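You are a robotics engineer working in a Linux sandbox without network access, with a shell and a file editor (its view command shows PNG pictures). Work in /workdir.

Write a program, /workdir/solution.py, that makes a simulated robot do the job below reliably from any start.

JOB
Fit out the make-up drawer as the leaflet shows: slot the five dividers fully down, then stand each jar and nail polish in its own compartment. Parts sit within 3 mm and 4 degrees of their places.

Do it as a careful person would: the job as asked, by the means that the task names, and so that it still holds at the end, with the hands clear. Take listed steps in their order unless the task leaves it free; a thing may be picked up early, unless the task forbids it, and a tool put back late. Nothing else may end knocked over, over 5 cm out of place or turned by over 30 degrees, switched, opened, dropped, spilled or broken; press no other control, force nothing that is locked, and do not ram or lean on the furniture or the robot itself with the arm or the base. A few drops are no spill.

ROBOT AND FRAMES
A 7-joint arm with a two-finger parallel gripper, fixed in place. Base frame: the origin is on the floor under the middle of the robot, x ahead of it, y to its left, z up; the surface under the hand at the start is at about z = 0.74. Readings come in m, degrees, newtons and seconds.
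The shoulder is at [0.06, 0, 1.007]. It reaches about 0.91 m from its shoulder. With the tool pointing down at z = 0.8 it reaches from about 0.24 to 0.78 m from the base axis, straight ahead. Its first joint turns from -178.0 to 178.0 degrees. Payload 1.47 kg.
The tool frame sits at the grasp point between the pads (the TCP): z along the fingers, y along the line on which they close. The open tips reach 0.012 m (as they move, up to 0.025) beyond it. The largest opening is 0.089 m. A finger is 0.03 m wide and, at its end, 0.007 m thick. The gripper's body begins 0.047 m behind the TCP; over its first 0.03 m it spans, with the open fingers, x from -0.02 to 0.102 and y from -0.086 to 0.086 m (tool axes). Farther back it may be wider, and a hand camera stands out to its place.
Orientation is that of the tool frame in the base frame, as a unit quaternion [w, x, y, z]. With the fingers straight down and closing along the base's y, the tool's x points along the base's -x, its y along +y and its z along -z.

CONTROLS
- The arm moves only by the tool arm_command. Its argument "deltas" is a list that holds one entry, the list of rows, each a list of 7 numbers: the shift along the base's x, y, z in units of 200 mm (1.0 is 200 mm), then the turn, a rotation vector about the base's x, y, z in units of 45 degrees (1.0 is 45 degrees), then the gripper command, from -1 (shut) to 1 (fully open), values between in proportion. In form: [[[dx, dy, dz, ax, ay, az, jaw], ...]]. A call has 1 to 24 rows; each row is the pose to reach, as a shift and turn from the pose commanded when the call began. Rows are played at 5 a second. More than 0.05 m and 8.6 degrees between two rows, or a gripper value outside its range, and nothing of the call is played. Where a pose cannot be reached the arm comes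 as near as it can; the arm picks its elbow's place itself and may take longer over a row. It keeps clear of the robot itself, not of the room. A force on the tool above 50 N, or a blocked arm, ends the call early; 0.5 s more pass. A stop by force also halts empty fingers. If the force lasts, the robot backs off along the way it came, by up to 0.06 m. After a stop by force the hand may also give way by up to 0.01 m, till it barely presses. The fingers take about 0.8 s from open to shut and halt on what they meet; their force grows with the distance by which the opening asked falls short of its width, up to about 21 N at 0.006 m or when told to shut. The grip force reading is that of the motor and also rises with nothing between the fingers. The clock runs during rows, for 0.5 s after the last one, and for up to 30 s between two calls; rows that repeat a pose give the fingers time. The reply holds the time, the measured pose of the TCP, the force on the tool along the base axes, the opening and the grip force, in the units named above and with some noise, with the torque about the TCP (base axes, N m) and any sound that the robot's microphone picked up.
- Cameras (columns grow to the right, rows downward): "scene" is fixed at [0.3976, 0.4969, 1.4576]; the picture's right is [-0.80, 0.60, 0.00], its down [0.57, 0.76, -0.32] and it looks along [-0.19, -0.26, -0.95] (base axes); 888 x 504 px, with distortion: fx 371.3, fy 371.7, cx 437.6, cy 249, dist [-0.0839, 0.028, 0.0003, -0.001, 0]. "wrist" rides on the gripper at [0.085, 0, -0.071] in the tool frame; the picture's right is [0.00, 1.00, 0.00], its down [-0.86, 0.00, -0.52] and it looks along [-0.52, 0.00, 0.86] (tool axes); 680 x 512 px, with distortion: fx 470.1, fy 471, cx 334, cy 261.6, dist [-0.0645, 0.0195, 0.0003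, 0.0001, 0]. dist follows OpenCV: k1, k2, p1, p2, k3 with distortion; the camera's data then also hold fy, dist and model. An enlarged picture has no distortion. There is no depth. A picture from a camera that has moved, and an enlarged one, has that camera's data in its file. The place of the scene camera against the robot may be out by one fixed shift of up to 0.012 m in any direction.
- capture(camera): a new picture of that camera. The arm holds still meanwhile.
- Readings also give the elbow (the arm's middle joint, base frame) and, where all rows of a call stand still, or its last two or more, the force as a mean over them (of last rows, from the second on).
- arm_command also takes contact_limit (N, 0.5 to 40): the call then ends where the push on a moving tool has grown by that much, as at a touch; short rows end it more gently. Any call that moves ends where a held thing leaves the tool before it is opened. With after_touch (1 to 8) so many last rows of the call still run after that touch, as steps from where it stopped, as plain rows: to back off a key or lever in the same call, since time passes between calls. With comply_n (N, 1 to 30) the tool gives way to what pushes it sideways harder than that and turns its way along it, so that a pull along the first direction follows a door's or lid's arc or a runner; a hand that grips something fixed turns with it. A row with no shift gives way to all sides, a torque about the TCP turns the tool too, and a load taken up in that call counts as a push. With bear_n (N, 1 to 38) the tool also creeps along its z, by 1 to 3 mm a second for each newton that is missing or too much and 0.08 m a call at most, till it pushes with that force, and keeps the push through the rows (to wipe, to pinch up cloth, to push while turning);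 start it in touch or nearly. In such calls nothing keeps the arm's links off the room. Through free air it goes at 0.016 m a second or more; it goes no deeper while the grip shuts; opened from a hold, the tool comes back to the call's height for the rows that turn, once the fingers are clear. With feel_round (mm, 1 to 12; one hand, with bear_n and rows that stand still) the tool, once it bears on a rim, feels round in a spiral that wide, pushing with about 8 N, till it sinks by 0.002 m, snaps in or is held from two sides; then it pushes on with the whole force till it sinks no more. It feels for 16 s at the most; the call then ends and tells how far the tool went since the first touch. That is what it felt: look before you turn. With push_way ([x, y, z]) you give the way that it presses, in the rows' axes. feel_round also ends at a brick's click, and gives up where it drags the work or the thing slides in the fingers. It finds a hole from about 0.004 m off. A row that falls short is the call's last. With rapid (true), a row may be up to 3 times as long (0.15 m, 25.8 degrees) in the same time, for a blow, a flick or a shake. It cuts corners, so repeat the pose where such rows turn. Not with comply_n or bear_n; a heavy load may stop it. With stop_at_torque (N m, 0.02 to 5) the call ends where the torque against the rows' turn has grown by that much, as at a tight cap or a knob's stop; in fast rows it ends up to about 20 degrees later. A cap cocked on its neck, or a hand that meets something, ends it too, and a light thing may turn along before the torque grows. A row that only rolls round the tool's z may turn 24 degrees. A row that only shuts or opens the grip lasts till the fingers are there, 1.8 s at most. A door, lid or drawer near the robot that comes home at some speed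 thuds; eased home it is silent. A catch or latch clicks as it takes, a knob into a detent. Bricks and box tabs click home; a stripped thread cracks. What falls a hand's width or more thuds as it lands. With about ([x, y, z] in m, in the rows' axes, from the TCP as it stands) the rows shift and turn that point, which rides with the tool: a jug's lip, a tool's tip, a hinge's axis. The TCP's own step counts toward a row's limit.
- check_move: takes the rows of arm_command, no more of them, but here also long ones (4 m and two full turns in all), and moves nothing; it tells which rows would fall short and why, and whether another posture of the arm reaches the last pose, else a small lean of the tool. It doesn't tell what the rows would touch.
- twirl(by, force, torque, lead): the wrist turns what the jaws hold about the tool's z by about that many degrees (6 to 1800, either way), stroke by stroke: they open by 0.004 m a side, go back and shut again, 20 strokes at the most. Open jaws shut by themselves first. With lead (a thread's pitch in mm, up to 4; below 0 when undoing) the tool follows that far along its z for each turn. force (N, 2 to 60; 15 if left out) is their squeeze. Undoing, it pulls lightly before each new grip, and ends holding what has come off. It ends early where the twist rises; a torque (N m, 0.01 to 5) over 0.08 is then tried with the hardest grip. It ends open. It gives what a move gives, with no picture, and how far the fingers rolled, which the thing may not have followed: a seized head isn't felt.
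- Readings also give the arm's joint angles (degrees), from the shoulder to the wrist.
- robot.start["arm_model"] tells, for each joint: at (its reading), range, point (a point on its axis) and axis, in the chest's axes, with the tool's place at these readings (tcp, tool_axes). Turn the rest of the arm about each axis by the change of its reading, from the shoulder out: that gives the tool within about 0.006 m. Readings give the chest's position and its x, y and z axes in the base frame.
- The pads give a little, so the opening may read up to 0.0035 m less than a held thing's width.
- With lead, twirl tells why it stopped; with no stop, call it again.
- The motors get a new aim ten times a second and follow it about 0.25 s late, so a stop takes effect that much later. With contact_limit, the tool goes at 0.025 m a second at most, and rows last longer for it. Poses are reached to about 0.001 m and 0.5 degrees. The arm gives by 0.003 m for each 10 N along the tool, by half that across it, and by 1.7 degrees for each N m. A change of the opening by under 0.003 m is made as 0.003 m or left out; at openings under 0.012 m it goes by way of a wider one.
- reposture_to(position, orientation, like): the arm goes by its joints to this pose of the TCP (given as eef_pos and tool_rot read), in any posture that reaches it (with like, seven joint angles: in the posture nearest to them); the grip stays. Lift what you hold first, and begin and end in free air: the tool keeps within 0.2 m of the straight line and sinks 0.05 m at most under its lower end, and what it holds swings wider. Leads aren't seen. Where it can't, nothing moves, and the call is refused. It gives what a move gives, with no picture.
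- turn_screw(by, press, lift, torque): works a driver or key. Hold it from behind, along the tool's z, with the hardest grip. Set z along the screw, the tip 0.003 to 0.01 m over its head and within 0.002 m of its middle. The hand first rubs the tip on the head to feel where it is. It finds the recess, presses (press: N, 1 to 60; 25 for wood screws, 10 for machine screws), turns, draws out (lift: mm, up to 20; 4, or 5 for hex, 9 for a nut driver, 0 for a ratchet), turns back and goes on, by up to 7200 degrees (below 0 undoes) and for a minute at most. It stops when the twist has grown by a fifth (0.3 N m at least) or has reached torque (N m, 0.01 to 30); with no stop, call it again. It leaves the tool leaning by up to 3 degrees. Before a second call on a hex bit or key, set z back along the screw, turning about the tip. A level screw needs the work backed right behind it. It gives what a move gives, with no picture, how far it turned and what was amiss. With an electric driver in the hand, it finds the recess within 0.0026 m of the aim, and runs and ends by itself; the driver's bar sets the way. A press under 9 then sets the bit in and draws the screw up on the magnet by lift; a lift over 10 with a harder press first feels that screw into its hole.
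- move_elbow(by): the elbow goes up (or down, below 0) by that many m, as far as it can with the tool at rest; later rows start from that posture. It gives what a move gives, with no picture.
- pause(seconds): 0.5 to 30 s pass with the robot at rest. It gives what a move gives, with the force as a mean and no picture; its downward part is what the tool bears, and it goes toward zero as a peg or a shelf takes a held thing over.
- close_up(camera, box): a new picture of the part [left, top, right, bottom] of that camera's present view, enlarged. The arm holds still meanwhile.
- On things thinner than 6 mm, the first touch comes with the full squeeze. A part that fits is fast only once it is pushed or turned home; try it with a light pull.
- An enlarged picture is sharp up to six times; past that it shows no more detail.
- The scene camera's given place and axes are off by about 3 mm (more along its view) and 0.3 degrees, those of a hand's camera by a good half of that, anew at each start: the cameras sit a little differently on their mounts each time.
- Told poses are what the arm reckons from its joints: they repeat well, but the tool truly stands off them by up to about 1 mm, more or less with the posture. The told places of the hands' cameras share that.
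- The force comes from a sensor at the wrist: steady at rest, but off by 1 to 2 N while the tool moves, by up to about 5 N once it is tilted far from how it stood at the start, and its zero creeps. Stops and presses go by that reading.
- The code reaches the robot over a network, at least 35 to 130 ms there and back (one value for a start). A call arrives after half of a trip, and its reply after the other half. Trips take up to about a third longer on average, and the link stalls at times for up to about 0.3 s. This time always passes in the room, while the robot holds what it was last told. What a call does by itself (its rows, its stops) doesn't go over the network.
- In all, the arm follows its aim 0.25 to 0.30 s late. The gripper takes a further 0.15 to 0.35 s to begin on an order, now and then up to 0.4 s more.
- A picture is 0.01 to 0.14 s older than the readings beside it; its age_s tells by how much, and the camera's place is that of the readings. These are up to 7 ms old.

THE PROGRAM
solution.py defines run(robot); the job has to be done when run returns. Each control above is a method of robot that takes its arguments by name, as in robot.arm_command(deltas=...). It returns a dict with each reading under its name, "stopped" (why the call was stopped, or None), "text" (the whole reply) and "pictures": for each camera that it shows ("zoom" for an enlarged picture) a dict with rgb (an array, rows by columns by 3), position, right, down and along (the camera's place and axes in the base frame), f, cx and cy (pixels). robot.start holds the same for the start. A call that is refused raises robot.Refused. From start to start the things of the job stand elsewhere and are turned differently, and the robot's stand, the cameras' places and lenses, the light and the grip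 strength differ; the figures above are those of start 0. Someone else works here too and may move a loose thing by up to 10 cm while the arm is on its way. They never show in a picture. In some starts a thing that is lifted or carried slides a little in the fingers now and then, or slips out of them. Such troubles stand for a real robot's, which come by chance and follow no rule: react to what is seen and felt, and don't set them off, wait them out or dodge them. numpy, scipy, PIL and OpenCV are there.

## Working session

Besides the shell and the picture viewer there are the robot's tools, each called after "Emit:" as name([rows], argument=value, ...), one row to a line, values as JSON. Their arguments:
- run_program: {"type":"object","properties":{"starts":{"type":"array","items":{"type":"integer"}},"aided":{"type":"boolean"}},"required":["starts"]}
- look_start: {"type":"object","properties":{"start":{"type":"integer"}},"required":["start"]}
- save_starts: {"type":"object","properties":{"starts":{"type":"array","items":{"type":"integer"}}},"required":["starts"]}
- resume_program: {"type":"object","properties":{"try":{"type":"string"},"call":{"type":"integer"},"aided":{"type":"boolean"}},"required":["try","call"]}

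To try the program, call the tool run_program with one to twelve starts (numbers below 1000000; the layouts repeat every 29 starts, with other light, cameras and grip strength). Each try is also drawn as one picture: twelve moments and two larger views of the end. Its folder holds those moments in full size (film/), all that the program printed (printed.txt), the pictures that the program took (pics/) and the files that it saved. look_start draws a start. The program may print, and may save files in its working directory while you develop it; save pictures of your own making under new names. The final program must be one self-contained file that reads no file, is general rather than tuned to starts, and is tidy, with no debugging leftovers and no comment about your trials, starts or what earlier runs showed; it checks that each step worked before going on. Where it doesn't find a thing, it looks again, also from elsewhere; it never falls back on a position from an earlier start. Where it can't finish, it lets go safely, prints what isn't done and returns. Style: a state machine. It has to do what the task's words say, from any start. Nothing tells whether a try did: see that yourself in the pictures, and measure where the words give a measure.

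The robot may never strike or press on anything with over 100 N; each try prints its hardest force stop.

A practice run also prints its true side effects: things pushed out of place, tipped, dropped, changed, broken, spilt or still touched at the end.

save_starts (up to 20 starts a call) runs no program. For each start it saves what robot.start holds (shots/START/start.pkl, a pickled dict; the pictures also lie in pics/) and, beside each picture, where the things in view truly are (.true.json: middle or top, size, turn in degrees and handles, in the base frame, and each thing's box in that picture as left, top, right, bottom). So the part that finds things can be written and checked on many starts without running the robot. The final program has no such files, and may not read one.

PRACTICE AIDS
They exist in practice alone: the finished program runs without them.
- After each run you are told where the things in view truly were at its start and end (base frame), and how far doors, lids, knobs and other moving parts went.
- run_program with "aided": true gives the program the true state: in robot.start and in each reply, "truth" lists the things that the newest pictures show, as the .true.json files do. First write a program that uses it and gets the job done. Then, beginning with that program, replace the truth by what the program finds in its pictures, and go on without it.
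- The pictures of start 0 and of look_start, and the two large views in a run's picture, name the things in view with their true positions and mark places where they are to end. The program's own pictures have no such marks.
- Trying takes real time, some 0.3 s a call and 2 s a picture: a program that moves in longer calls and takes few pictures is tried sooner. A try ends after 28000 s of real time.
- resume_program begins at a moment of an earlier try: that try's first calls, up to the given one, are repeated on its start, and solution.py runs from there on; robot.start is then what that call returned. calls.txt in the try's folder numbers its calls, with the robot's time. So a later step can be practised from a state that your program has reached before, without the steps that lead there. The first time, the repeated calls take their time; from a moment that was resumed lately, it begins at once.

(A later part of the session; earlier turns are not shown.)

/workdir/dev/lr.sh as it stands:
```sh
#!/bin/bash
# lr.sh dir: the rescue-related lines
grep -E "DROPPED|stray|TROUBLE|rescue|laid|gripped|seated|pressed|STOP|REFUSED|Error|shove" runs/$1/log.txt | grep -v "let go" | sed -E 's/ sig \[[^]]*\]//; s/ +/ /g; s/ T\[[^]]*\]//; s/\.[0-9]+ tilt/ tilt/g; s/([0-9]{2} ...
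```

```bash
cd /workdir; cat dev/src/p7_job.py
```

```text
# ---------------------------------------------------------------- the job

# How far each part of a pose may be off (x, y, z, then the turns about them) when it is fitted.
LEVEL = (0.02, 0.02, 0.0005, 0.1 * DEG, 0.1 * DEG, 3 * DEG)
LOOSE = (0.02, 0.02, 0.004, 0.5 * DEG, 0.5 * DEG, 3 * DEG)
STOOD = (0.01, 0.005, 0.0005, 0.2 * DEG, 0.1 * DEG, 2 * DEG)
WIDE = (14, 8, 4, 2.5, 2)

ALL_GREEN = Body(np.array([(-2, -2, TABLE_Z, 2, 2, BOARD_Z, GREEN)]), np.eye(4))
TOLERANCE = 0.0022  # the 3 mm that are allowed, less the error of measuring
LEAST_SUPPORT = {'jar': 0.55, 'nail polish': 0.42}


def stood(pose):
    """A divider's pose put upright on the board, with x pointing away from the robot."""
    away = pose if pose[:2, 0] @ pose[:2, 3] > 0 else pose @ HALF_TURN
    return level_pose((*pose[:2, 3], BOARD_Z + DIVIDER_HEIGHT / 2), yaw_of(away))


@dataclass(eq=False)
class Part:
    """A divider or an item: its model, and its place in the drawer's frame."""
    name: str
    kind: str
    model: object
    place: np.ndarray = None
    done: bool = False
    astray: bool = False
    picks: int = 0
    presses: int = 0
    failures: int = 0
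    missed_at: np.ndarray = None
    aimed_at: np.ndarray = None


class Job:
    """The state machine. A state is a method that returns the next one, or raises Trouble.

    scene:     find_drawer, calibrate_camera, read_leaflet, find_rack
    dividers:  find_divider, pick_divider, carry_divider, slot_divider, press_divider
    fallen:    search_divider, judge_divider, plan_rescue, push_fallen, lift_fallen, set_fallen
    items:     survey_items, search_item, find_item, plan_move, pick_item, leave_edge,
               carry_item, set_item, check_item, inspect
    between:   choose, recover, give_up, withdraw
    """
    MOST_TROUBLES, MOST_PICKS = 30, 12

    def __init__(self, robot):
        self.arm = Arm(robot)
        self.kinematics = self.arm.kinematics
        self.drawer = self.board = self.plan = None
        self.leaflets, self.dividers, self.items = [], [], []
        self.drawer_found = self.calibrated = self.surveyed = self.inspected = False
        self.part = self.move = self.hold = self.taken_at = None
        self.close_views, self.troubles = [], 0

    def run(self):
        state = self.choose
        while state:
            try:
                state = state()
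            except (Trouble, self.arm.robot.Refused, ValueError, cv2.error) as trouble:
                print(f'Trouble in {state.__name__} ({self.part.name if self.part else "scene"}): {trouble}')
                self.troubles += 1
                spare = self.MOST_TROUBLES + 4 - self.troubles
                state = self.recover if spare > 0 else self.give_up if spare == 0 else None
        self.report()

    def report(self):
        missing = [p.name for p in self.dividers + self.items if not p.done] if self.dividers else ['all parts']
        print('Not in place: ' + ', '.join(missing) if missing else 'The drawer is fitted out.')

    # -- what is known of the scene

    def fitted_drawer(self):
        """The drawer with the dividers that are in it."""
        boxes = [placed_boxes(d.model.boxes, d.place) for d in self.dividers if d.done]
        return Body(np.vstack([self.drawer.boxes, *boxes]), self.drawer.pose)

    def surroundings(self, but=None):
        """All things that have been found, apart from the drawer and its dividers."""
        parts = [d for d in self.dividers if not d.done] + self.items
        things = [p.model for p in parts if p is not but and p.model.pose is not None]
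        return [thing for thing in (self.board, *self.leaflets, *things) if thing]

    def scene(self, but=None):
        return [self.fitted_drawer(), *self.surroundings(but)]

    def in_drawer(self, x, y, z):
        return apply(self.drawer.pose, (x, y, z))

    @property
    def back(self):
        """The direction from the drawer's front to its back."""
        return yaw_of(self.drawer.pose) + np.pi / 2

    # -- looking

    @property
    def variation(self):
        """A turn that gives other views after a failure."""
        return (0, 35, -35)[self.part.failures % 3] * DEG

    def look(self, target, distance, yaw, lean=0.0):
        """A picture of the target from the hand, which leans and turns further if it has to."""
        for swing, more in product((0, 40, -40, 90, -90, 180), range(0, 46, 5)):
            pose = camera_aim(target, distance, yaw + swing * DEG, lean + more * DEG)
            if self.kinematics.reaches(pose) and clearance(pose, FULL_OPENING, self.scene()) > 0.02:
                self.arm.travel(pose)
                self.arm.grip(FULL_OPENING)
                return self.arm.view()
        raise Trouble('there is no pose to look from')

    def track_drawer(self, view, spread=LEVEL):
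        """Fit the drawer in a view, searching for it if it has been moved. What is in it goes along."""
        drawer, others = self.fitted_drawer(), self.surroundings() if self.board else [ALL_GREEN]
        fit = fit_thing([view], drawer, spread, others)
        if fit.support < 0.6:
            pose, _ = seek_body(view, drawer, 0.12, 24 * DEG)
            fit = max(fit, fit_thing([view], drawer.at(pose), spread, others, WIDE), key=lambda f: f.count)
        note('drawer', fit)
        self.drawer_found = fit.support > 0.5 and fit.count >= 30
        if not self.drawer_found:
            raise Trouble('the drawer is not seen')
        self.drawer.pose = level_pose((*fit.pose[:2, 3], BOARD_Z), yaw_of(fit.pose))
        for part in self.dividers + self.items:
            if part.done:
                part.model.pose = self.drawer.pose @ part.place
        return fit

    def locate(self, part, views, wanted, guess=None):
        """Find an item in some views and put its model there. Returns how well it fits, or zero."""
        others = self.scene(part)
        fit = locate_item(views, part.model.at(guess), others, wanted)
        note('locate', part.name, fit)
        if fit.support < LEAST_SUPPORT[part.kind]:
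            return 0.0
        part.model.pose = grounded(part.model.at(fit.pose), [self.drawer, self.board])
        part.model.pose = refit_item(views, part.model, others).pose
        return fit.support

    def locate_on_floor(self, part, views):
        """The same for an item that stands in a compartment, which only the last view, from above, shows well."""
        for seed in item_seeds(views[-1:], part.model):
            x, y, _ = apply(invert(self.drawer.pose), seed)
            if abs(x) < INSIDE_HALF[0] and abs(y) < INSIDE_HALF[1]:
                standing = part.model.at(make_pose(self.in_drawer(x, y, FLOOR_TOP)))
                fit = refit_item(views[-1:], standing, self.scene(part))
                note('on floor', part.name, fit)
                if fit.support > 0.6:
                    part.model.pose = right_way_up(views, part.model.at(fit.pose))
                    return fit.support
        return 0.0

    def misplacement(self, part):
        """Look straight down on an item in the drawer. Returns how far it stands from its place."""
        view = self.look((self.drawer.pose @ part.place)[:3, 3], 0.27, self.back + self.variation, 31 * DEG)
        self.track_drawer(view)
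        place = self.drawer.pose @ part.place
        fit = refit_item([view], part.model.at(place), self.scene(part))
        note('placed', part.name, fit, apply(invert(self.drawer.pose), fit.pose[:3, 3]) - part.place[:3, 3])
        if fit.support < 0.6:
            raise Trouble(f'the {part.name} does not stand in its compartment')
        part.model.pose = fit.pose
        return gap(fit.pose, place)[0]

    # -- states: what comes next

    def choose(self):
        """Name the first step that is still to be done. An item that keeps failing waits for the others."""
        waiting = ([d for d in self.dividers if not d.done][:1]
                   or sorted((i for i in self.items if not i.done), key=lambda i: i.failures // 4))
        self.part = next((p for p in waiting if p.picks < self.MOST_PICKS), None)
        if self.troubles >= self.MOST_TROUBLES or (waiting and not self.part):
            return self.withdraw
        if not self.drawer_found:
            return self.find_drawer
        if not self.calibrated:
            return self.calibrate_camera
        if not self.plan:
            return self.read_leaflet
        if not self.board:
            return self.find_rack
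        if self.part in self.dividers:
            return self.find_divider
        if not self.surveyed:
            return self.survey_items
        if self.part:
            return self.find_item
        return self.withdraw if self.inspected else self.inspect

    def recover(self):
        """After a trouble: put back what is held, and get the hand into free air."""
        arm, part = self.arm, self.part
        if part:
            part.failures, part.astray = part.failures + 1, True
        if self.hold is not None and arm.holding:
            arm.carry(shifted(self.taken_at, UP * 0.05), max(self.taken_at[2, 3] + HOVER, 0.90), 0.06)
            arm.feel(shifted(self.taken_at, -UP * 0.003), 5)
            part.model.pose = arm.pose @ self.hold
            self.release(arm.opening + 0.010)
        elif self.hold is not None:
            fallen = arm.pose @ self.hold
            part.model.pose, self.hold = shifted(fallen, UP * (BOARD_Z - fallen[2, 3])), None
        arm.move(arm.raised(arm.aim, Arm.TRAVEL_Z), 0.015)
        return self.choose

    def give_up(self):
        """Even recovering fails: lower what is held until it bears, right where the hand is."""
        arm = self.arm
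        if self.hold is not None and arm.holding:
            arm.feel(shifted(arm.aim, UP * (TABLE_Z - arm.aim[2, 3])), 5)
            self.release(arm.opening + 0.010)
        return self.withdraw

    def withdraw(self):
        """Take the hand clear of everything. The machine ends here."""
        self.arm.move(self.arm.raised(self.arm.aim, 1.0, self.arm.free_radius))
        return None

    # -- states: getting to know the scene

    def find_drawer(self):
        """Search the scene camera's picture first, then look round with the hand."""
        arm = self.arm
        azimuths = sorted(np.arange(-90, 91, 36) * DEG, key=lambda a: -heading(a) @ arm.pose[:3, 3])
        for azimuth in (None, *azimuths):
            if azimuth is not None:
                arm.travel(camera_aim(0.55 * heading(azimuth) + BOARD_Z * UP, 0.5, azimuth, 31 * DEG))
            pose, score = seek_drawer(arm.view('scene' if azimuth is None else 'wrist'))
            note('seek', pose, score)
            if score > 0.55:
                self.drawer = Body(drawer_boxes(), pose)
                view = self.look(self.in_drawer(0, 0.02, 0), 0.45, self.back, 31 * DEG)
                self.drawer.pose, score = seek_body(view, self.fitted_drawer(), 0.12, 24 * DEG)
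                note('seek', self.drawer.pose, score)
                if score > 0.5:
                    self.track_drawer(view, LOOSE)
                    return self.choose
        raise Trouble('the drawer is not found')

    def calibrate_camera(self):
        """Views of the drawer from several sides tell how the hand's camera really sits."""
        fits = []
        for distance, side, lean in ((0.45, 0, 31), (0.29, 90, 10), (0.29, -90, 10), (0.29, 0, 10)):
            view = self.look(self.in_drawer(0, 0, 0.02), distance, self.back + side * DEG, lean * DEG)
            fits.append(self.track_drawer(view, LOOSE))
        self.arm.mounting = calibrate(fits)
        note('mounting', self.arm.mounting)
        self.track_drawer(view)
        self.calibrated = True
        return self.choose

    def find_leaflet(self, x, y):
        """Look for a leaflet that stands about there, in the drawer's frame. It becomes an obstacle."""
        view = self.look(self.in_drawer(0.92 * x, y + 0.03, 0.07), 0.47, self.back, 62 * DEG)
        pose, score = seek_leaflet(view, self.drawer.pose @ level_pose((x, y, TABLE_Z - BOARD_Z), 0))
        note('leaflet', pose, score)
        if score < 0.5:
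            return None
        self.leaflets.append(Body(np.array([(-CARD_HALF, 0, -0.1, CARD_HALF, CARD_HEIGHT, 0, OTHER)]), pose @ CARD))
        return view, pose

    def read_leaflet(self):
        """Read which colour goes where, and note the leaflet beside it as an obstacle."""
        for y, x in product((0.24, 0.31, 0.17), (0, -0.12, 0.12)):
            self.leaflets = []
            found = self.find_leaflet(x, y)
            if found:
                view, pose = found
                self.plan = read_plan(self.arm.close_up(view, plan_corners(pose)), pose)
                note('plan', self.plan)
            if self.plan:
                self.arm.free_radius = pose[:3, 3] @ pose[:3, 1] - 0.07
                x, y, _ = apply(invert(self.drawer.pose), pose[:3, 3])
                self.find_leaflet(x + 2 * CARD_HALF + 0.06, y + 0.04)
                return self.choose
        raise Trouble('the leaflet cannot be read')

    def find_rack(self):
        """Fit the board, which carries the rack with the dividers."""
        rack = [placed_boxes(divider_boxes(kind), rack_pose(x)) for kind, x in RACK]
        board = Body(np.vstack([board_boxes(), *rack]), self.drawer.pose)
        views = [self.look(self.in_drawer(0.26, 0.02, 0), 0.47, self.back, 31 * DEG)]
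        for x in (-0.24, -0.14, -0.34):
            views.append(self.look(self.in_drawer(x, 0.02, 0), 0.47, self.back, 31 * DEG))
            pose, _ = seek_body(views[-1], board, 0.14, 24 * DEG, WHITE)
            fit = fit_thing(views, board.at(pose), LEVEL, [self.drawer], WIDE)
            note('board', fit)
            if fit.support > 0.6:
                self.board = Body(board_boxes(), level_pose((*fit.pose[:2, 3], BOARD_Z), yaw_of(fit.pose)))
                self.dividers = [
                    Part(f'{kind} divider', kind, Body(divider_boxes(kind), self.board.pose @ rack_pose(x)))
                    for kind, x in RACK]
                self.items = [Part(f'{colour} {kind}', kind, Turned(colour, kind, None),
                                   make_pose((*self.plan[colour], FLOOR_TOP))) for colour, kind in ITEMS]
                return self.choose
        raise Trouble('the rack is not found')

    # -- taking and aiming, for all parts

    def close_in(self, tool):
        """Bring the open fingers round the part, from just above it."""
        self.part.picks += 1
        if self.arm.feel(tool, 5, 0.004):
            self.arm.move(backed(self.arm.aim, 0.03), 0.01)
            raise Trouble('the fingers met something')

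    def take(self, grasp):
        """Grip, check the width and lift."""
        arm, opening = self.arm, self.arm.asked
        arm.grip(0.0)
        note('gripped', arm.reading)
        if not arm.holding or not -0.005 < arm.opening - grasp.width < 0.0036:
            arm.grip(opening)
            arm.move(backed(arm.aim, 0.03), 0.01)
            raise Trouble('the part is not between the fingers')
< truncated lines 320-382 >
...@ slot), pose[:3, 3])
            askew = abs(pose[:3, 0] @ (self.drawer.pose @ slot)[:3, 1:3])
            if (max(abs(x), abs(y), abs(z) / 4) < 0.004 and (askew < (0.025, 0.07)).all()
                    and tilt_of(pose) < 10 * DEG and part.presses < 2):
                part.place = slot
                return self.press_divider
        if tilt_of(pose) < 4 * DEG and abs(pose[2, 3] - stood(pose)[2, 3]) < 0.003:
            part.model.pose = stood(fit_thing(self.close_views, part.model.at(stood(pose)), STOOD, others).pose)
            if self.divider_grasp(part):
                return self.pick_divider
        return self.plan_rescue

    def plan_rescue(self):
        """Right a fallen divider. If there is no room for that, its neighbour goes first, or it is pushed free."""
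        part = self.part
        planner = RescuePlanner(self.arm, part.model, self.scene(part), self.board, part.failures)
        rescue = planner.next_rescue(part.kind, self.drawer)
        if not rescue or part.failures > 3:
            for other in self.dividers:
                waits = other.kind == part.kind and not (other is part or other.done or other.astray)
                if waits and self.divider_grasp(other):
                    self.part, part.failures = other, 0
                    return self.find_divider
            self.move = planner.freeing_push(part.kind)
            if self.move:
                note('shove', *self.move)
                return self.push_fallen
        if not rescue:
            raise Trouble('there is no way to take a fallen divider')
        self.move = rescue
        note('rescue', self.move.grasp.width, self.move.taking.entry, self.move.taking.tool, self.move.taking.opening, self.move.target, self.move.setting.tool, self.move.grasp.tool[:3, 3])
        return self.lift_fallen

    def push_fallen(self):
        """Push a fallen divider along, to where the fingers have room round it."""
        (start, end), arm = self.move, self.arm
        arm.travel(shifted(start, UP * 0.06))
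        arm.grip(0.0)
        self.close_in(start)
        arm.feel(end, 8)
        arm.move(shifted(arm.aim, 0.1 * (start - end)[:3, 3]))
        arm.move(shifted(arm.aim, UP * 0.06), 0.015)
        self.part.failures, self.part.astray = 0, True
        return self.choose

    def lift_fallen(self):
        """Take a fallen divider as planned."""
        arm, taking = self.arm, self.move.taking
        arm.grip(taking.opening)
        arm.travel(stand_off(taking.entry))
        arm.true_up(backed(taking.entry, 0.03))
        self.close_in(taking.entry)
        arm.feel(taking.tool, 8, 0.004)
        self.take(self.move.grasp)
        return self.set_fallen

    def set_fallen(self):
        """Lower it until it bears, let go, and leave the way that a hand would come."""
        part, arm, setting = self.part, self.arm, self.move.setting
        arm.travel(shifted(setting.tool, UP * 0.06), 0.98)
        arm.feel(shifted(setting.tool, -UP * 0.012), 6)
        note('laid', arm.pose, (arm.pose - setting.tool)[:3, 3] * 1e3, arm.reading)
        self.release(setting.opening)
        part.model.pose, part.astray, part.failures = self.move.target, tilt_of(self.move.target) > DEG, 0
        arm.feel(shifted(arm.aim, (setting.entry - setting.tool)[:3, 3]), 4)
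        arm.move(backed(arm.aim, 0.045), 0.008)
        return self.choose

    def free_slots(self):
        """The slots for the present kind of divider that are still empty."""
        taken = [d.place[:3, 3] for d in self.dividers if d.done and d.kind == self.part.kind]
        return [slot for slot in slot_poses(self.part.kind) if not any(np.allclose(slot[:3, 3], t) for t in taken)]

    def divider_grasp(self, part):
        """A grasp at the middle of a standing divider, as deep as there is room for and as upright as reach allows."""
        for z, lean in product((0, 0.007), np.arange(0, 41, 4) * DEG):
            grasp = pad_grasp(np.array([0.012 * np.tan(lean), 0, z]), DIVIDER_THICK, lean, 0.0)
            tool = part.model.pose @ grasp.tool
            if (self.kinematics.reaches(tool, shifted(tool, UP * 0.06), swing=Kinematics.SWING)
                    and clearance(tool, 0.018, self.scene(part)) > 0.002):
                return grasp
        return None

    def pick_divider(self):
        """A last look from just above, then grip it and lift it out of the rack."""
        part, arm, grasp = self.part, self.arm, self.divider_grasp(self.part)
        tool = part.model.pose @ grasp.tool
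        arm.travel(shifted(tool, UP * 0.06))
        arm.grip(0.018)
        arm.true_up(shifted(tool, UP * 0.035))
        fit = fit_thing([arm.view()], part.model, (0.0002, *STOOD[1:]), self.scene(part), reaches=WIDE)
        note('hover', fit)
        if fit.support < 0.6 or gap(fit.pose, part.model.pose)[0] > 0.003:
            raise Trouble('the divider has moved')
        self.close_in(tool)
        self.take(grasp)
        arm.move(shifted(tool, UP * 0.06), 0.015)
        return self.carry_divider

    def carry_divider(self):
        """Bring it over the next free slot, whichever way round is easier for the wrist."""
        part, slot = self.part, self.free_slots()[0]
        options = []
        for place in (slot, slot @ HALF_TURN):
            tool = self.tool_over(self.drawer.pose @ place, 0)
            if self.kinematics.reaches(tool, shifted(tool, UP * HOVER)):
                options.append((abs(self.kinematics.polar(tool)[3]), place))
        if not options:
            raise Trouble('the slot is out of reach')
        part.place = min(options, key=lambda o: o[0])[1]
        hover = self.tool_over(self.drawer.pose @ part.place, HOVER)
        self.arm.carry(hover, hover[2, 3], 0.06)
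        return self.slot_divider

    def slot_divider(self):
        """Feel it down to the floor and let go; if it seems to stand high, it is pressed."""
        part, arm = self.part, self.arm
        stop_height = Slotting(arm, self.hold, self.aim_over_place(), DIVIDER_LENGTH[part.kind]).lower()
        self.release(0.014)
        arm.move(shifted(arm.aim, UP * 0.06))
        part.model.pose = self.drawer.pose @ part.place
        part.done = stop_height < 0.0012
        return self.choose if part.done else self.press_divider

    def press_divider(self):
        """Press on its top edge near both ends with the shut fingers; that also tells its height."""
        part, arm, heights = self.part, self.arm, []
        part.model.pose, part.presses = self.drawer.pose @ part.place, part.presses + 1
        for x in np.array((-1, 1, -1)) * (DIVIDER_LENGTH[part.kind] / 2 - 0.035):
            press = pad_grasp(np.array([x, 0, DIVIDER_HEIGHT / 2]), 0.0, 0.0, 0.0)
            tool = min((part.model.pose @ press.tool @ spin for spin in EITHER_WAY),
                       key=lambda t: abs(wrap(self.kinematics.polar(t)[3] - 0.3)))
            if not heights:
                arm.travel(shifted(tool, UP * 0.05))
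                arm.grip(0.0)
            arm.move(shifted(tool, UP * 0.05))
            arm.feel(shifted(tool, -UP * 0.006), 10)
            heights.append(arm.pose[2, 3] - tool[2, 3])
            arm.move(shifted(tool, UP * 0.05))
        note('pressed', np.array(heights) * 1e3)
        if max(heights[1:]) > 0.002:
            raise Trouble('the divider is not fully down')
        part.done = True
        return self.choose

    # -- states: jars and nail polishes

    def overview(self, x):
        return self.look(self.in_drawer(x, -0.01, 0), 0.46, self.back - np.pi / 2 + self.variation, 31 * DEG)

    def survey_items(self):
        """Find all jars and nail polishes, so that the hand can keep clear of them."""
        views = [self.overview(x) for x in (0.10, 0.32)]
        self.track_drawer(views[0])
        for part in self.items:
            self.locate(part, views, lambda seed: True)
        self.surveyed = True
        return self.choose

    def search_item(self):
        """Look over the whole table for an item, though not again where it was just missed."""
        part, views = self.part, []
        missed_at, part.missed_at = part.missed_at, None
        for x in (0.32, 0.10, -0.12, -0.34, 0.5):
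            views.append(self.overview(x))
            if x == 0.10:
                self.track_drawer(views[-1])
            if len(views) > 1 and self.locate(
                    part, views[-2:], lambda seed: missed_at is None or np.linalg.norm(seed - missed_at) > 0.025):
                return self.find_item
        raise Trouble(f'the {part.name} is not found')

    def find_item(self):
        """Close views from two sides, and from above if need be, give the item's place and posture."""
        part = self.part
        if part.model.pose is None:
            return self.search_item
        guess, middle = part.model.pose, part.model.middle
        part.model.pose, part.missed_at = None, middle  # until it is seen again
        azimuth = np.arctan2(middle[1], middle[0]) + self.variation

        def near(seed):
            return np.linalg.norm(seed - middle) < 0.16
        views = self.close_views = [self.look(middle, 0.27, azimuth + side * DEG) for side in (-55, 55)]
        if self.locate(part, views, near, guess) < 0.75:
            views.append(self.look(middle, 0.27, azimuth, 31 * DEG))
            if not (self.locate_on_floor(part, views) or self.locate(part, views, near, guess)):
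                part.model.pose = None
                raise Trouble(f'the {part.name} is not where it was')
        if np.linalg.norm(part.model.middle - middle) > 0.04:
            raise Trouble(f'the {part.name} has moved')
        in_place = gap(part.model.pose, self.drawer.pose @ part.place)[0] < 0.012
        return self.check_item if in_place and tilt_of(part.model.pose) < 2 * DEG else self.plan_move

    def plan_move(self):
        """Choose a grasp, and where the item goes with it."""
        part, place = self.part, self.drawer.pose @ self.part.place
        move = self.move = Planner(self.arm, part.model, self.scene(part), self.board, part.failures).next_move(place)
        if not move:
            raise Trouble(f'there is no room to move the {part.name}')
        # The jaws centre what they grip, so a slight move aims off by what the last one missed across them.
        if move.slight and part.aimed_at is not None:
            across = (move.target @ move.setting.tool)[:3, 1]
            miss = across @ (part.model.pose - self.drawer.pose @ part.aimed_at)[:3, 3]
            move.target = shifted(move.target, -across * np.clip(miss, -TOLERANCE, TOLERANCE))
        note('move', self.move.final, part.model.pose @ self.move.taking.tool, self.move.target @ self.move.setting.tool, self.move.opening, self.move.taking.tool[:3, 3] * 1e3, 180 - tilt_of(self.move.taking.tool) / DEG, self.move.slight)
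        return self.pick_item

    def pick_item(self):
        """Take it. Before a slight move it has just been measured; else a last look comes first."""
        part, arm, move = self.part, self.arm, self.move
        arm.grip(move.opening)
        arm.travel(stand_off(part.model.pose @ move.taking.tool))
        if not move.slight:
            view, others = arm.view(), self.scene(part)
            fit = refit_item([view], part.model, others)
            note('hover', fit)
            shift = np.linalg.norm(part.model.at(fit.pose).middle - part.model.middle)
            if fit.marks[0].expected > 20 and (fit.support < 0.3 or shift > 0.005):
                raise Trouble(f'the {part.name} has moved')
            part.model.pose = refit_item([view, *self.close_views], part.model, others).pose
            note('refined', part.model.pose)
        tool = part.model.pose @ move.taking.tool
        arm.true_up(backed(tool, 0.03))
        self.close_in(tool)
        self.take(move.setting)
        return self.set_item if move.slight else self.leave_edge

    def leave_edge(self):
        """Bring it in from the table's front edge, as far as the way is clear, before it is lifted high."""
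        part, arm = self.part, self.arm
        x, y, _ = apply(invert(self.board.pose), part.model.middle)
        if y < -0.11:
            inward = self.board.pose[:3, :3] @ (np.clip(x, -0.3, 0.3) - x, -0.07 - y, 0.01)
            others, goal = [thing for thing in self.scene(part) if thing is not self.board], arm.aim
            for tool in arm.line(shifted(arm.aim, inward), 0.01):
                skin = apply(tool @ self.hold, ring_points(sum(SHAPES[part.kind], ())))
                room = min(clearance(tool, arm.opening, others), *(thing.distance(skin) for thing in others))
                if room < 0.012 or not arm.can_work_at(tool, tool):
                    break
                goal = tool
            note('inward', gap(goal, arm.aim)[0])
            arm.move(goal)
        return self.carry_item

    def carry_item(self):
        """Bring it over its target."""
        arm, move = self.arm, self.move
        hover = self.tool_over(move.target, HOVER)
        if max(tilt_of(pose @ UPSIDE_DOWN) for pose in (arm.aim, hover)) > 28 * DEG:
            arm.travel(hover)
        else:
            arm.carry(hover, max(hover[2, 3], 0.90), 0.03)
        if move.final:
            move.target = self.aim_over_place()
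        arm.true_up(self.tool_over(move.target, HOVER - 0.015))
        return self.set_item

    def set_item(self):
        """Lower the item until it touches, and let go."""
        part, arm, move = self.part, self.arm, self.move
        if not arm.feel(self.tool_over(move.target, 0.008), 4, 0.005):
            arm.true_up(arm.aim)
            arm.feel(self.tool_over(move.target, -0.006), 3.5, 0.0015)
        height = (arm.pose @ self.hold - move.target)[2, 3]
        note('set', arm.pose @ self.hold, (arm.pose @ self.hold - move.target)[:3, 3] * 1e3, arm.reading)
        if height > 0.03:
            raise Trouble(f'something is in the way of the {part.name}')
        self.release(move.setting.width + RELEASE)
        part.model.pose = move.target
        part.aimed_at = invert(self.drawer.pose) @ move.target if move.final else None
        arm.move(shifted(arm.aim, UP * 0.025), 0.008)
        return self.check_item if move.final else self.choose

    def check_item(self):
        """Measure it from above; if it stands off its place, it is moved by that much."""
        part = self.part
        part.done = self.misplacement(part) < min(TOLERANCE, 0.0012 + 0.0002 * part.picks)
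        return self.choose if part.done or part.picks >= self.MOST_PICKS else self.plan_move

    def inspect(self):
        """A last look at each thing in the drawer."""
        for part in self.items:
            self.part, part.done = part, False
            part.done = self.misplacement(part) < TOLERANCE
        self.inspected = all(part.done for part in self.items)
        return self.choose


def note(*what):
    pass


def run(robot):
    Job(robot).run()
```

```bash
cd /workdir; cat dev/src/p4_arm.py; ls runs | tail -12
```

```text
# ---------------------------------------------------------------- the hand and what is in its way

FULL_OPENING = 0.0887
CAMERA_PLACE = np.array([0.085, 0.0, -0.071])
CAMERA_WAY = unit([-0.52, 0.0, 0.86])
PAD_HALF, PAD_LENGTH = 0.0155, 0.038


def tip_reach(opening):
    """How far the finger tips lie beyond the TCP; the fingers ride on 55 mm links."""
    return np.sqrt(0.055 ** 2 - (0.0355 - (FULL_OPENING - opening) / 2) ** 2) - 0.030


def finger_boxes(opening):
    """Pad and back rib of the finger on the tool's +y side."""
    y, tip = opening / 2, tip_reach(opening)
    return [((-PAD_HALF, y, tip - PAD_LENGTH), (PAD_HALF, y + 0.007, tip)),
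            ((-0.012, y + 0.007, tip - 0.052), (0.012, y + 0.0135, tip - 0.008))]


@lru_cache(maxsize=None)
def hand_points(opening):
    """Points on the skin of the hand, in the tool's frame."""
    finger = np.vstack([box_skin(low, high, (0.007, 0.0036, 0.007)) for low, high in finger_boxes(opening)])
    joint = np.array([0, opening / 2 + 0.016, tip_reach(opening) - 0.044])
    knuckle = np.array([0, 0.055 + 0.385 * opening, -0.039 - 0.28 * opening])
    link = np.vstack([np.linspace(joint + (x, 0, 0), knuckle + (x / 2, 0, 0), 6) for x in (-0.015, 0, 0.015)]
                     + [np.linspace(knuckle, (0, 0.052, -0.090), 4)])
    camera = box_skin((-0.014, -0.014, -0.026), (0.014, 0.014, 0.002), 0.014)
    rest = [link, link * (1, -1, 1),
            box_skin((-0.024, -0.050, -0.075), (0.024, 0.050, -0.047), 0.009),
            box_skin((-0.034, -0.050, -0.160), (0.034, 0.050, -0.085), 0.025),
            box_skin((-0.057, -0.017, -0.122), (-0.034, 0.017, -0.080), 0.017),
            box_skin((-0.042, -0.048, -0.290), (0.042, 0.048, -0.185), 0.035),
            np.linspace((0.035, 0, -0.117), (0.075, 0, -0.088), 4),
            apply(make_pose(CAMERA_PLACE, axes_from((1, 0, 0), CAMERA_WAY)), camera)]
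    return np.vstack([finger, finger * (1, -1, 1), *rest])


def clearance(tool, opening, things):
    """The least distance of the hand from the things and from the table."""
    points = apply(tool, hand_points(round(opening, 3)))
    least = points[:, 2].min() - TABLE_Z
    for thing in things:
        if least > -0.003:
            least = min(least, thing.distance(points))
    return least


def camera_aim(target, distance, yaw, lean=0.0):
    """The tool pose that puts the target in the middle of the hand's picture.

    The camera stands on the side `yaw`; `lean` swings the fingers toward that side,
    and at 31 degrees the camera looks straight down."""
    axes = axes_from(heading(yaw), heading(yaw) * np.sin(lean) - UP * np.cos(lean))
    return make_pose(target - axes @ (CAMERA_WAY * distance + CAMERA_PLACE), axes)


# ---------------------------------------------------------------- the arm

class Trouble(Exception):
    """A step did not work."""


class Kinematics:
    """The arm's joints, for planning postures with the elbow up."""
    SWING, EASY_SWING, BEND = 106.5 * DEG, 102 * DEG, (36 * DEG, 168 * DEG)  # to keep off the robot's body

    def __init__(self, start):
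        model, chest = start['arm_model'], np.array(start['chest position'])
        self.rest = np.radians(model['at'])
        self.limits = np.radians(model['range']) + (4 * DEG, -4 * DEG)
        self.limits[0], self.limits[3] = (-self.SWING, self.SWING), self.BEND
        self.pivots, self.axes = np.array(model['point']) + chest, unit(model['axis'])
        self.tool = make_pose(np.array(model['tcp']) + chest, np.transpose(model['tool_axes']))
        self.shoulder = self.pivots[0]

    def forward(self, joints):
        frame, axes, pivots = np.eye(4), [], []
        for axis, pivot, angle in zip(self.axes, self.pivots, joints - self.rest):
            axes.append(frame[:3, :3] @ axis)
            pivots.append(apply(frame, pivot))
            spin = turn(axis * angle)
            frame = frame @ make_pose(pivot - spin @ pivot, spin)
        return frame @ self.tool, np.array(axes), np.array(pivots)

    def polar(self, pose):
        """A tool pose as azimuth, radius, height, spin about the tool and two parts of lean."""
        x, y = pose[:2, 3] - self.shoulder[:2]
        azimuth = np.arctan2(y, x)
        axes = turn(-UP * azimuth) @ pose[:3, :3]
        lean = unit(np.cross(-UP, axes[:, 2])) * np.arccos(np.clip(-axes[2, 2], -1, 1))
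        return np.array([azimuth, np.hypot(x, y), pose[2, 3], yaw_of(turn(-lean) @ axes), *lean[:2]])

    def from_polar(self, values):
        azimuth, radius, z, spin, *lean = values
        axes = turn(UP * azimuth) @ turn([*lean, 0]) @ axes_from(heading(spin), -UP)
        return make_pose(self.shoulder * (1, 1, 0) + radius * heading(azimuth) + z * UP, axes)

    def solve(self, pose):
        """Joint angles for a tool pose, or None if it is out of reach."""
        azimuth, _, _, spin, _, _ = self.polar(pose)
        joints = np.array([azimuth, 0.3, 0.0, 1.6, 0.0, 1.1, -spin])
        last = np.inf
        for count in range(40):
            tool, axes, pivots = self.forward(joints)
            error = np.concatenate([pose[:3, 3] - tool[:3, 3],
                                    0.3 * cv2.Rodrigues(pose[:3, :3] @ tool[:3, :3].T)[0][:, 0]])
            size = np.linalg.norm(error)
            if size < 3e-4:
                return joints
            if count > 6 and size > 0.97 * last:
                break
            last = size
            jacobian = np.vstack([np.cross(axes, tool[:3, 3] - pivots).T, 0.3 * axes.T])
            jacobian[:, 2] = 0
            change = jacobian.T @ np.linalg.solve(jacobian @ jacobian.T + 1e-4 * np.eye(6), error)
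            joints = np.clip(joints + change * min(1, 0.5 / abs(change).max()), *self.limits.T)
        return None

    def reaches(self, *poses, swing=EASY_SWING):
        return all(joints is not None and abs(joints[0]) <= swing for joints in map(self.solve, poses))


class Arm:
    """Moves, grips and pictures. `aim` is the pose that was commanded last."""
    TRAVEL_Z = 0.93

    def __init__(self, robot):
        self.robot, self.reading = robot, robot.start
        self.kinematics = Kinematics(robot.start)
        self.aim = self.pose
        self.asked = 0.0 if robot.start['finger_force'] > 8 else self.opening
        self.mounting, self.gains = np.zeros(6), {}
        self.free_radius = 0.62

    @property
    def pose(self):
        w, x, y, z = self.reading['tool_rot']
        return make_pose(self.reading['eef_pos'], Rotation.from_quat([x, y, z, w]).as_matrix())

    @property
    def opening(self):
        return self.reading['gripper_width']

    @property
    def holding(self):
        return self.asked == 0 and self.opening > 0.0015

    @property
    def wrench(self):
        return np.array([self.reading['force'], self.reading['torque']])

    def play(self, path, **options):
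        """Go through the poses of a path. Returns why the arm stopped early, or None."""
        jaw = float(np.clip(2 * self.asked / FULL_OPENING - 1, -1, 1))
        for first in range(0, len(path), 20):
            part = path[first:first + 20]
            rows = [[*((pose[:3, 3] - self.aim[:3, 3]) / 0.2),
                     *(turn_vector(pose[:3, :3] @ self.aim[:3, :3].T) / (45 * DEG)), jaw] for pose in part]
            self.reading = self.robot.arm_command(deltas=[np.array(rows).tolist()], **options)
            self.aim = part[-1]
            if self.reading['stopped']:
                self.aim = self.pose
                return self.reading['stopped']
        return None

    def stands_at(self, pose):
        distance, angle = gap(self.pose, pose)
        return distance < 0.004 and angle < 2 * DEG

    def follow(self, path, **options):
        """Go through free air, and make sure of the arrival."""
        stop = self.play(path, **options)
        if not stop and not self.stands_at(path[-1]):
            self.aim = self.pose
            if np.linalg.norm(self.wrench[0]) < 6:
                stop = self.play(self.line(path[-1], 0.02) + [path[-1]], **options)
        if stop or not self.stands_at(path[-1]):
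            self.aim = self.pose
            raise Trouble(stop or 'the arm fell short')

    def line(self, goal, step):
        distance, angle = gap(self.aim, goal)
        count = int(np.ceil(max(distance / step, angle / min(7 * DEG, 6 * step), 1)))
        spin = turn_vector(goal[:3, :3] @ self.aim[:3, :3].T)
        return [make_pose(self.aim[:3, 3] + (goal[:3, 3] - self.aim[:3, 3]) * share,
                          turn(spin * share) @ self.aim[:3, :3])
                for share in np.arange(1, count + 1) / count]

    def move(self, goal, step=0.025, **options):
        """Go straight to a pose through free air."""
        if max(gap(self.aim, goal)) > 1e-4:
            self.follow(self.line(goal, step) + [goal], **options)

    def approach(self, goal):
        """Go straight to a pose among other things, where a touch is a trouble."""
        self.move(goal, 0.01, contact_limit=8)

    def settle(self, goal):
        """Go slowly to a pose and stand there for a steady reading of the force."""
        stop = self.play(self.line(goal, 0.003) + [goal] * 2)
        if stop:
            raise Trouble(stop)

    def true_up(self, goal):
        """Go to a pose, then take out what the arm misses it by."""
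        self.approach(goal)
        self.aim = self.pose
        self.settle(goal)

    def feel(self, goal, limit, step=0.003):
        """Go straight to a pose, but stop at a touch. Returns True if it touched."""
        stop = self.play(self.line(goal, step) + [goal], contact_limit=limit)
        if stop and 'left the tool' in stop:
            raise Trouble(stop)
        return bool(stop)

    def swing(self, goal):
        """Go round the shoulder, keeping the last joint within its range."""
        a, b = self.kinematics.polar(self.aim), self.kinematics.polar(goal)
        b[0] = a[0] + wrap(b[0] - a[0])
        fine = [self.kinematics.from_polar(a + (b - a) * share) for share in np.linspace(0, 1, 41)]
        distance, angle = np.array([gap(p, q) for p, q in zip(fine, fine[1:])]).max(0) * 40
        count = int(np.ceil(1.4 * max(distance / 0.035, angle / (8 * DEG), 0.5)))
        eased = np.arange(1, count + 1) / count
        eased -= 0.39 * np.sin(2 * np.pi * eased) / (2 * np.pi)
        self.follow([self.kinematics.from_polar(a + (b - a) * share) for share in eased] + [goal])

    def raised(self, pose, z, radius=np.inf):
        """The pose lifted to a height, and drawn in to a radius or as far as reach demands."""
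        lifted = shifted(pose, UP * max(0.0, z - pose[2, 3]))
        inward = unit(-pose[:3, 3] * (1, 1, 0))
        least = max(0.0, np.hypot(*pose[:2, 3]) - radius - max(0.0, lifted[2, 3] - self.TRAVEL_Z) / 2)
        options = (shifted(lifted, inward * (least + d)) for d in np.arange(0, 0.15, 0.01))
        return next((option for option in options if self.kinematics.solve(option) is not None), lifted)

    def can_work_at(self, tool, start):
        """Whether the hand can travel to `start`, close in to `tool` and lift from there."""
        return (self.kinematics.reaches(tool, start, shifted(tool, UP * 0.07))
                and self.kinematics.reaches(self.raised(start, self.TRAVEL_Z, self.free_radius)))

    def travel(self, goal, height=TRAVEL_Z):
        """Take the hand to a pose by way of free air, with the elbow up."""
        above = self.raised(goal, height, self.free_radius)
        joints = self.kinematics.solve(above)
        if joints is None:
            raise Trouble('a pose is out of reach')
        self.move(self.raised(self.aim, height), 0.035)
        self.move(self.raised(self.aim, height, self.free_radius), 0.035)
        x, y, z, w = Rotation.from_matrix(above[:3, :3]).as_quat().tolist()
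        try:
            self.reading = self.robot.reposture_to(position=above[:3, 3].tolist(), orientation=[w, x, y, z],
                                                   like=np.degrees(joints).tolist())
        except self.robot.Refused:
            self.swing(above)
        if self.reading['stopped'] or not self.stands_at(above):
            self.aim = self.pose
            raise Trouble(self.reading['stopped'] or 'the arm fell short')
        self.aim = above
        self.move(self.raised(goal, height), 0.02)
        self.approach(goal)

    def carry(self, goal, z, overhang):
        """Take a held thing, which sticks out by `overhang`, to a pose by way of the height z."""
        self.move(self.raised(self.aim, z), 0.015)
        self.move(self.raised(self.aim, z, self.free_radius - overhang))
        self.swing(self.raised(goal, z, self.free_radius - overhang))
        self.move(self.raised(goal, z))
        self.move(goal, 0.015)

    def grip(self, opening):
        if abs(opening - self.asked) > 1e-4:
            self.asked = opening
            self.play([self.aim])

    def view(self, camera='wrist'):
        picture = self.robot.capture(camera=camera)['pictures'][camera]
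        view = View(picture, self.gains.setdefault(camera, white_balance(picture)))
        if camera == 'wrist':
            view.correct(self.mounting)
            for (low, high), side in product(finger_boxes(self.opening), (1, -1)):
                view.hide(apply(self.pose, corners(np.subtract(low, 0.001), np.add(high, 0.001)) * (1, side, 1)))
        return view

    def close_up(self, view, points):
        """An enlarged picture of the part of the hand's present view that holds some points."""
        pixels = np.clip(view.project(points) - View.BORDER, 0, np.array(view.size) - 2 * View.BORDER - 1)
        box = np.concatenate([pixels.min(0), pixels.max(0)]).astype(int).tolist()
        zoom = View(self.robot.close_up(camera='wrist', box=box)['pictures']['zoom'], self.gains['wrist'])
        zoom.pose = view.pose @ invert(view.told) @ zoom.told
        return zoom
033_start417
033_start418
033_start419
033_start420
033_start421
033_start422
033_start423
034_start2
035_start13
035_start19
035_start2
035_start6
```

```bash
cd /workdir; sed -n 318,384p dev/src/p7_job.py; echo ------; dev/lr.sh 035_start2 30 1 260; echo -----; dev/lr.sh 035_start19 14 1 260
```

```text
            arm.move(backed(arm.aim, 0.03), 0.01)
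            raise Trouble('the part is not between the fingers')
        self.hold, self.taken_at = invert(grasp.tool), arm.aim
        arm.move(shifted(arm.aim, UP * 0.02), 0.007)

    def release(self, opening):
        self.hold = None
        self.arm.grip(opening)

    def tool_over(self, pose, height):
        """The tool's pose with the held part at a height over a pose."""
        return shifted(pose @ invert(self.hold), UP * height)

    def aim_over_place(self):
        """Follow the drawer until the held part hangs over its place."""
        part, arm = self.part, self.arm
        for _ in range(4):
            part.model.pose = arm.pose @ self.hold
            self.track_drawer(arm.view())
            place = self.drawer.pose @ part.place
            if np.linalg.norm((place - part.model.pose)[:2, 3]) < 0.008:
                return place
            arm.carry(self.tool_over(place, HOVER), arm.aim[2, 3], 0.0)
        raise Trouble('the drawer does not stay put')

    # -- states: dividers

    def find_divider(self):
        """Look straight down on the divider where it should stand."""
        part, pose = self.part, self.part.model.pose
        if not part.astray:
            view = self.look(pose[:3, 3] + UP * 0.02, 0.29, yaw_of(stood(pose)), 31 * DEG)
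            fit = fit_thing([view], part.model, STOOD, self.scene(part))
            note('divider', fit)
            if fit.support > 0.7 and fit.sigma[0] < 0.001:
                part.model.pose = stood(fit.pose)
                if self.divider_grasp(part):
                    return self.pick_divider
        return self.search_divider

    def search_divider(self):
        """Find a divider in any posture: first where it was last, then all along the board."""
        part = self.part
        for spot in (part.model.pose[:3, 3], *(self.in_drawer(x, 0, 0) for x in (-0.25, 0, 0.3))):
            view = self.look(0.8 * spot + 0.2 * self.in_drawer(0, 0, 0), 0.42, self.back + self.variation, 31 * DEG)
            self.track_drawer(view)
            others = self.scene(part)
            traces = [Traces(view, others, self.board)]
            line = trace_line(traces)
            if line is not None:
                for side in (-np.pi / 2, np.pi / 2):
                    view = self.look(line[:3, 3], 0.33, yaw_of(line) + side + self.variation)
                    traces.append(Traces(view, others, self.board))
                fit = locate_divider(traces, part.kind, others)
                note('stray', fit, fit.pose[2, :3])
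                if fit.support > 0.55 and fit.count > 40:
                    part.model.pose, self.close_views = fit.pose, [t.view for t in traces]
                    return self.judge_divider
        raise Trouble(f'a {part.name} is not found')

    def judge_divider(self):
        """It may stand ready to be taken, or sit in a slot already; else it has to be righted."""
        part, pose, others = self.part, self.part.model.pose, self.scene(self.part)
        for slot in self.free_slots():
            x, y, z = apply(invert(self.drawer.pose @ slot), pose[:3, 3])
            askew = abs(pose[:3, 0] @ (self.drawer.pose @ slot)[:3, 1:3])
            if (max(abs(x), abs(y), abs(z) / 4) < 0.004 and (askew < (0.025, 0.07)).all()
------
[31] gripped R([ 55 663 794] F[-0.3, -0.2, 0.1] w3.8 ff24 )
[34] DROPPED 0 P([ 55 663 889] yaw 44 tilt 179)
[42] stray Fit([ 33 688 747] yaw -135 tilt 108 sup 0.90 n 260) [ 0.0025 0.9459 -0.3244]
[42] == plan_rescue long divider
[52] gripped R([ 79 639 793] F[-0.3, -0.3, 0.0] w3.8 ff25 )
[59] DROPPED 1 P([278 426 887] yaw 134 tilt 179)
[67] stray Fit([ 33 687 748 ] yaw -135 tilt 108 sup 0.80 n 269) [-0.0071 0.9465 -0.3226]
[67] == plan_rescue long divider
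[67] shove P([-79 589 774] yaw 44 tilt 166) P([-45 623 774] yaw 44 tilt 166)
[83] stray Fit([ 56 720 747] yaw 44 tilt 105 sup 0.82 n 207) [-0.0024 -0.9645 -0.2641]
[83] == plan_rescue long divider
[83] TROUBLE plan_rescue there is no way to take a fallen divider
[90] stray Fit([ 57 721 747] yaw 44 tilt 107 sup 0.86 n 213) [-0.0191 -0.9543 -0.2981]
[90] == plan_rescue long divider
[90] TROUBLE plan_rescue there is no way to take a fallen divider
[98] stray Fit([ 56 720 747] yaw -135 tilt 105 sup 0.85 n 239) [ 0.0043 0.9651 -0.2618]
[98] == plan_rescue long divider
[98] TROUBLE plan_rescue there is no way to take a fallen divider
[105] stray Fit([ 56 720 747] yaw 44 tilt 104 sup 0.79 n 208) [-0.0031 -0.9681 -0.2506]
[105] == plan_rescue long divider
[105] TROUBLE plan_rescue there is no way to take a fallen divider
[112] stray Fit([ 56 720 747 ] yaw -135 tilt 105 sup 0.88 n 238) [-0. 0.9634 -0.2682]
[112] == plan_rescue long divider
[112] TROUBLE plan_rescue there is no way to take a fallen divider
[120] stray Fit([ 56 720 747] yaw -135 tilt 104 sup 0.77 n 204) [ 0.0026 0.9687 -0.2481]
[120] == plan_rescue long divider
[120] TROUBLE plan_rescue there is no way to take a fallen divider
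[128] stray Fit([ 56 721 746] yaw -134 tilt 105 sup 0.80 n 181) [ 0.0105 0.9613 -0.2753]
[128] == plan_rescue long divider
[128] TROUBLE plan_rescue there is no way to take a fallen divider
-----
[34] gripped R([ -6.6 725 793] F[0.2, 0.0, -0.2] w4.0 ff25 )
[39] DROPPED 0 P([211 494 889] yaw 131 tilt 172)
[47] stray Fit([209 507 789 ] yaw 115 tilt 95 sup 0.64 n 196) [ 0.2393 0.9661 -0.097 ]
[47] == plan_rescue long divider
[60] gripped R([ 18 702 793] F[0.1, -0.2, 0.0] w4.0 ff25 )
[63] DROPPED 1 P([ 18 701 889] yaw 44 tilt 179)
[72] stray Fit([202 522 793] yaw -64 tilt 83 sup 0.50 n 159) [-0.2389 0.9648 0.1099]
[78] stray Fit([208 507 789 ] yaw -64 tilt 93 sup 0.74 n 211) [-0.2381 -0.9691 -0.0647]
[78] == plan_rescue long divider
[78] TROUBLE plan_rescue there is no way to take a fallen divider
[84] stray Fit([209 507 789] yaw 115 tilt 94 sup 0.61 n 190) [ 0.2386 0.9679 -0.0788]
[84] == plan_rescue long divider
[84] TROUBLE plan_rescue there is no way to take a fallen divider
[90] stray Fit([209 507 789] yaw 115 tilt 96 sup 0.79 n 255) [ 0.2396 0.9648 -0.1082]
```

```bash
cd /workdir; cat dev/src/p*.py > dev/sol.py; cat dev/cases.py | head -60; grep -n "stray" runs/035_start2/log.txt | head -4; grep -n "stray" runs/035_start19/log.txt | head -6; ls runs/035_start2 runs/035_start2/film | head -40; cat dev/wrap.py
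```

```text
import sys; sys.path.insert(0,'/workdir/dev')
from dv import *
def cases(tag,limit=2):
    """(run, colour, kind, kind of view, call numbers, truth)"""
    out=[]
    for d in sorted(glob.glob('runs/%s_*'%tag)):
        r=Run(d); cur=None; state=None; seen={}; ns=sorted(r.files)
        for line in r.log.split('\n'):
            m=re.match(r'\[(\d+)\] == (\w+) ?(\w*) ?(jar|nail polish)?',line)
            if m: state=m.group(2); cur=(m.group(3),m.group(4))
            m=re.match(r'\[(\d+)\] (locate|hover|placed) ',line)
            if m and cur[1] and state in('find_item','pick_item','check_item','_check'):
                n=int(m.group(1)); calls=[k for k in ns if k<=n][-2 if m.group(2)=='locate' else -1:]
                t=[t for k in calls for t in r.truth(k) if t['name']==' '.join(cur)]
                if t:
                    key=(cur,m.group(2),tuple(np.round(t[0]['centre'],2))); seen[key]=seen.get(key,0)+1
                    if seen[key]<=limit: out.append((r,*cur,m.group(2),calls,t[0]))
    return out
def crop(v,c,half=0.05,size=240,f=None):
    p=v.project(np.array(c)); s=size/(2*half*v.f/np.linalg.norm(np.array(c)-v.eye))
    im=draw(v,f,scale=s); im=cv2.copyMakeBorder(im,size,size,size,size,0); q=(p*s).astype(int)+size
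    q=np.clip(q,size//2,np.array(im.shape[1::-1])-size//2)
    return im[q[1]-size//2:q[1]+size//2,q[0]-size//2:q[0]+size//2].copy()
if __name__=='__main__':
    ims=[]
    for r,c,k,w,calls,t in cases('015',1):
        if k!='jar' and w in('locate','hover') and (t['tilt']>10 or r.d.endswith('139')):
            for n in calls:
                im=crop(r.view(n),t['centre']); cv2.putText(im,'%s %s %d'%(r.d[-3:],w,n),(3,14),0,.5,(0,255,255)); ims.append(im)
    print(len(ims)); cv2.imwrite('dev/m0.png',mont(ims[:28],7))
33:[42] stray Fit([ 33.2 688.3 747.5] yaw -135.38 tilt 108.93 sup 0.90 n 260 sig [0.1  0.15 0.08 0.26 0.07 0.11]) [ 0.0025  0.9459 -0.3244]
53:[67] stray Fit([ 33.1 687.6 748. ] yaw -135.65 tilt 108.82 sup 0.80 n 269 sig [0.11 0.14 0.05 0.26 0.06 0.11]) [-0.0071  0.9465 -0.3226]
63:[83] stray Fit([ 56.6 720.3 747.2] yaw 44.94 tilt 105.31 sup 0.82 n 207 sig [0.11 0.23 0.12 0.82 0.05 0.12]) [-0.0024 -0.9645 -0.2641]
73:[90] stray Fit([ 57.  721.  747.2] yaw 44.99 tilt 107.34 sup 0.86 n 213 sig [0.15 0.24 0.14 0.55 0.11 0.22]) [-0.0191 -0.9543 -0.2981]
33:[47] stray Fit([209.4 507.7 789. ] yaw 115.27 tilt 95.57 sup 0.64 n 196 sig [0.08 0.1  0.06 0.4  0.05 0.08]) [ 0.2393  0.9661 -0.097 ]
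51:[72] stray Fit([202.2 522.8 793.3] yaw -64.77 tilt 83.69 sup 0.50 n 159 sig [0.26 0.09 0.06 0.31 0.05 0.09]) [-0.2389  0.9648  0.1099]
54:[78] stray Fit([208.7 507.5 789. ] yaw -64.84 tilt 93.71 sup 0.74 n 211 sig [0.08 0.09 0.07 0.41 0.05 0.06]) [-0.2381 -0.9691 -0.0647]
64:[84] stray Fit([209.2 507.7 789.4] yaw 115.21 tilt 94.52 sup 0.61 n 190 sig [0.09 0.1  0.06 0.42 0.05 0.08]) [ 0.2386  0.9679 -0.0788]
74:[90] stray Fit([209.4 507.7 789.3] yaw 115.14 tilt 96.21 sup 0.79 n 255 sig [0.09 0.09 0.05 0.32 0.04 0.06]) [ 0.2396  0.9648 -0.1082]
84:[96] stray Fit([209.4 507.6 789. ] yaw -64.84 tilt 95.28 sup 0.73 n 240 sig [0.08 0.09 0.06 0.33 0.05 0.07]) [-0.2395 -0.9665 -0.0921]
runs/035_start2:
calls.pkl
calls.txt
film
film.png
log.txt
pics
printed.txt
solution.py

runs/035_start2/film:
00_0s.png
01_20s.png
02_53s.png
03_78s.png
04_103s.png
05_145s.png
06_197s.png
07_267s.png
08_346s.png
09_432s.png
10_576s.png
11_707s.png


# ======== development wrapper (not part of the final program)
import pickle as _pk
_LOG = []
_LAST = {}


def _fmt(x):
    if isinstance(x, Fit) and x.pose is None:
        return 'Fit(None)'
    if isinstance(x, Fit):
        return 'Fit(%s yaw %.2f tilt %.2f sup %.2f n %d sig %s)' % ((x.pose[:3, 3] * 1e3).round(1), yaw_of(x.pose) / DEG, tilt_of(x.pose) / DEG, x.support, x.count, np.r_[x.sigma[:3] * 1e3, x.sigma[3:] / DEG].round(2))
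    if isinstance(x, dict) and 'eef_pos' in x:
        return 'R(%s F%s T%s w%.1f ff%s %s)' % ((np.array(x['eef_pos']) * 1e3).round(1), x['force'], x['torque'], x['gripper_width'] * 1e3, x['finger_force'], x['stopped'] or '')
    if isinstance(x, np.ndarray) and x.shape == (4, 4):
        return 'P(%s yaw %.2f tilt %.1f)' % ((x[:3, 3] * 1e3).round(1), yaw_of(x) / DEG, tilt_of(x) / DEG)
    if isinstance(x, np.ndarray) and x.shape == (6,):
        return str(np.r_[x[:3] * 1e3, x[3:] / DEG].round(2))
    if isinstance(x, np.ndarray):
        return str(x.round(4))
    if isinstance(x, float):
        return '%.4g' % x
    return str(x)


def note(*what):
    _LOG.append('[%d] ' % _LAST.get('n', 0) + ' '.join(_fmt(w) for w in what))


class _Proxy:
    def __init__(self, robot):
        self._r, self.start, self.Refused, self.calls = robot, robot.start, robot.Refused, []

    def __getattr__(self, name):
        def call(**kw):
            _LAST['n'] = len(self.calls) + 1
            try:
                r = getattr(self._r, name)(**kw)
            except self.Refused as e:
                self.calls.append((name, kw, 'refused: %s' % e))
                note('REFUSED', name, e)
                raise
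            keep = dict(r)
            keep['pictures'] = {c: {k: v for k, v in p.items() if k != 'rgb'} for c, p in r['pictures'].items()}
            self.calls.append((name, kw, keep))
            if r.get('stopped') and 'contact_limit' not in kw:
                note('STOP', name, r['stopped'])
            for line in r['text'].split('\n'):
                if any(w in line for w in ('sound', 'heard', 'thud', 'click', 'out of reach')):
                    note('TEXT', line)
            return r
        return call


_run = run


def run(robot):
    import traceback, time
    proxy = _Proxy(robot)
    for name, f in list(vars(Job).items()):
        if callable(f) and f.__code__.co_argcount == 1 and not name.startswith('_') and name not in ('run', 'fitted_drawer', 'obstacles', 'holding', 'scene', 'surroundings', 'choose', 'report', 'aim_over_place', 'variation'):
            def wrapped(self, f=f, name=name):
                note('==', name, getattr(self.part, 'name', ''))
                try:
                    return f(self)
                except Trouble as e:
                    note('TROUBLE', name, e)
                    raise
            wrapped.__name__ = name
            setattr(Job, name, wrapped)
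    t0 = time.process_time()
    try:
        _run(proxy)
    except Exception:
        note(traceback.format_exc())
        print('CRASH', traceback.format_exc()[-400:])
    note('cpu', time.process_time() - t0)
    open('log.txt', 'w').write('\n'.join(_LOG) + '\n')
    _pk.dump((robot.start, proxy.calls), open('calls.pkl', 'wb'))
```

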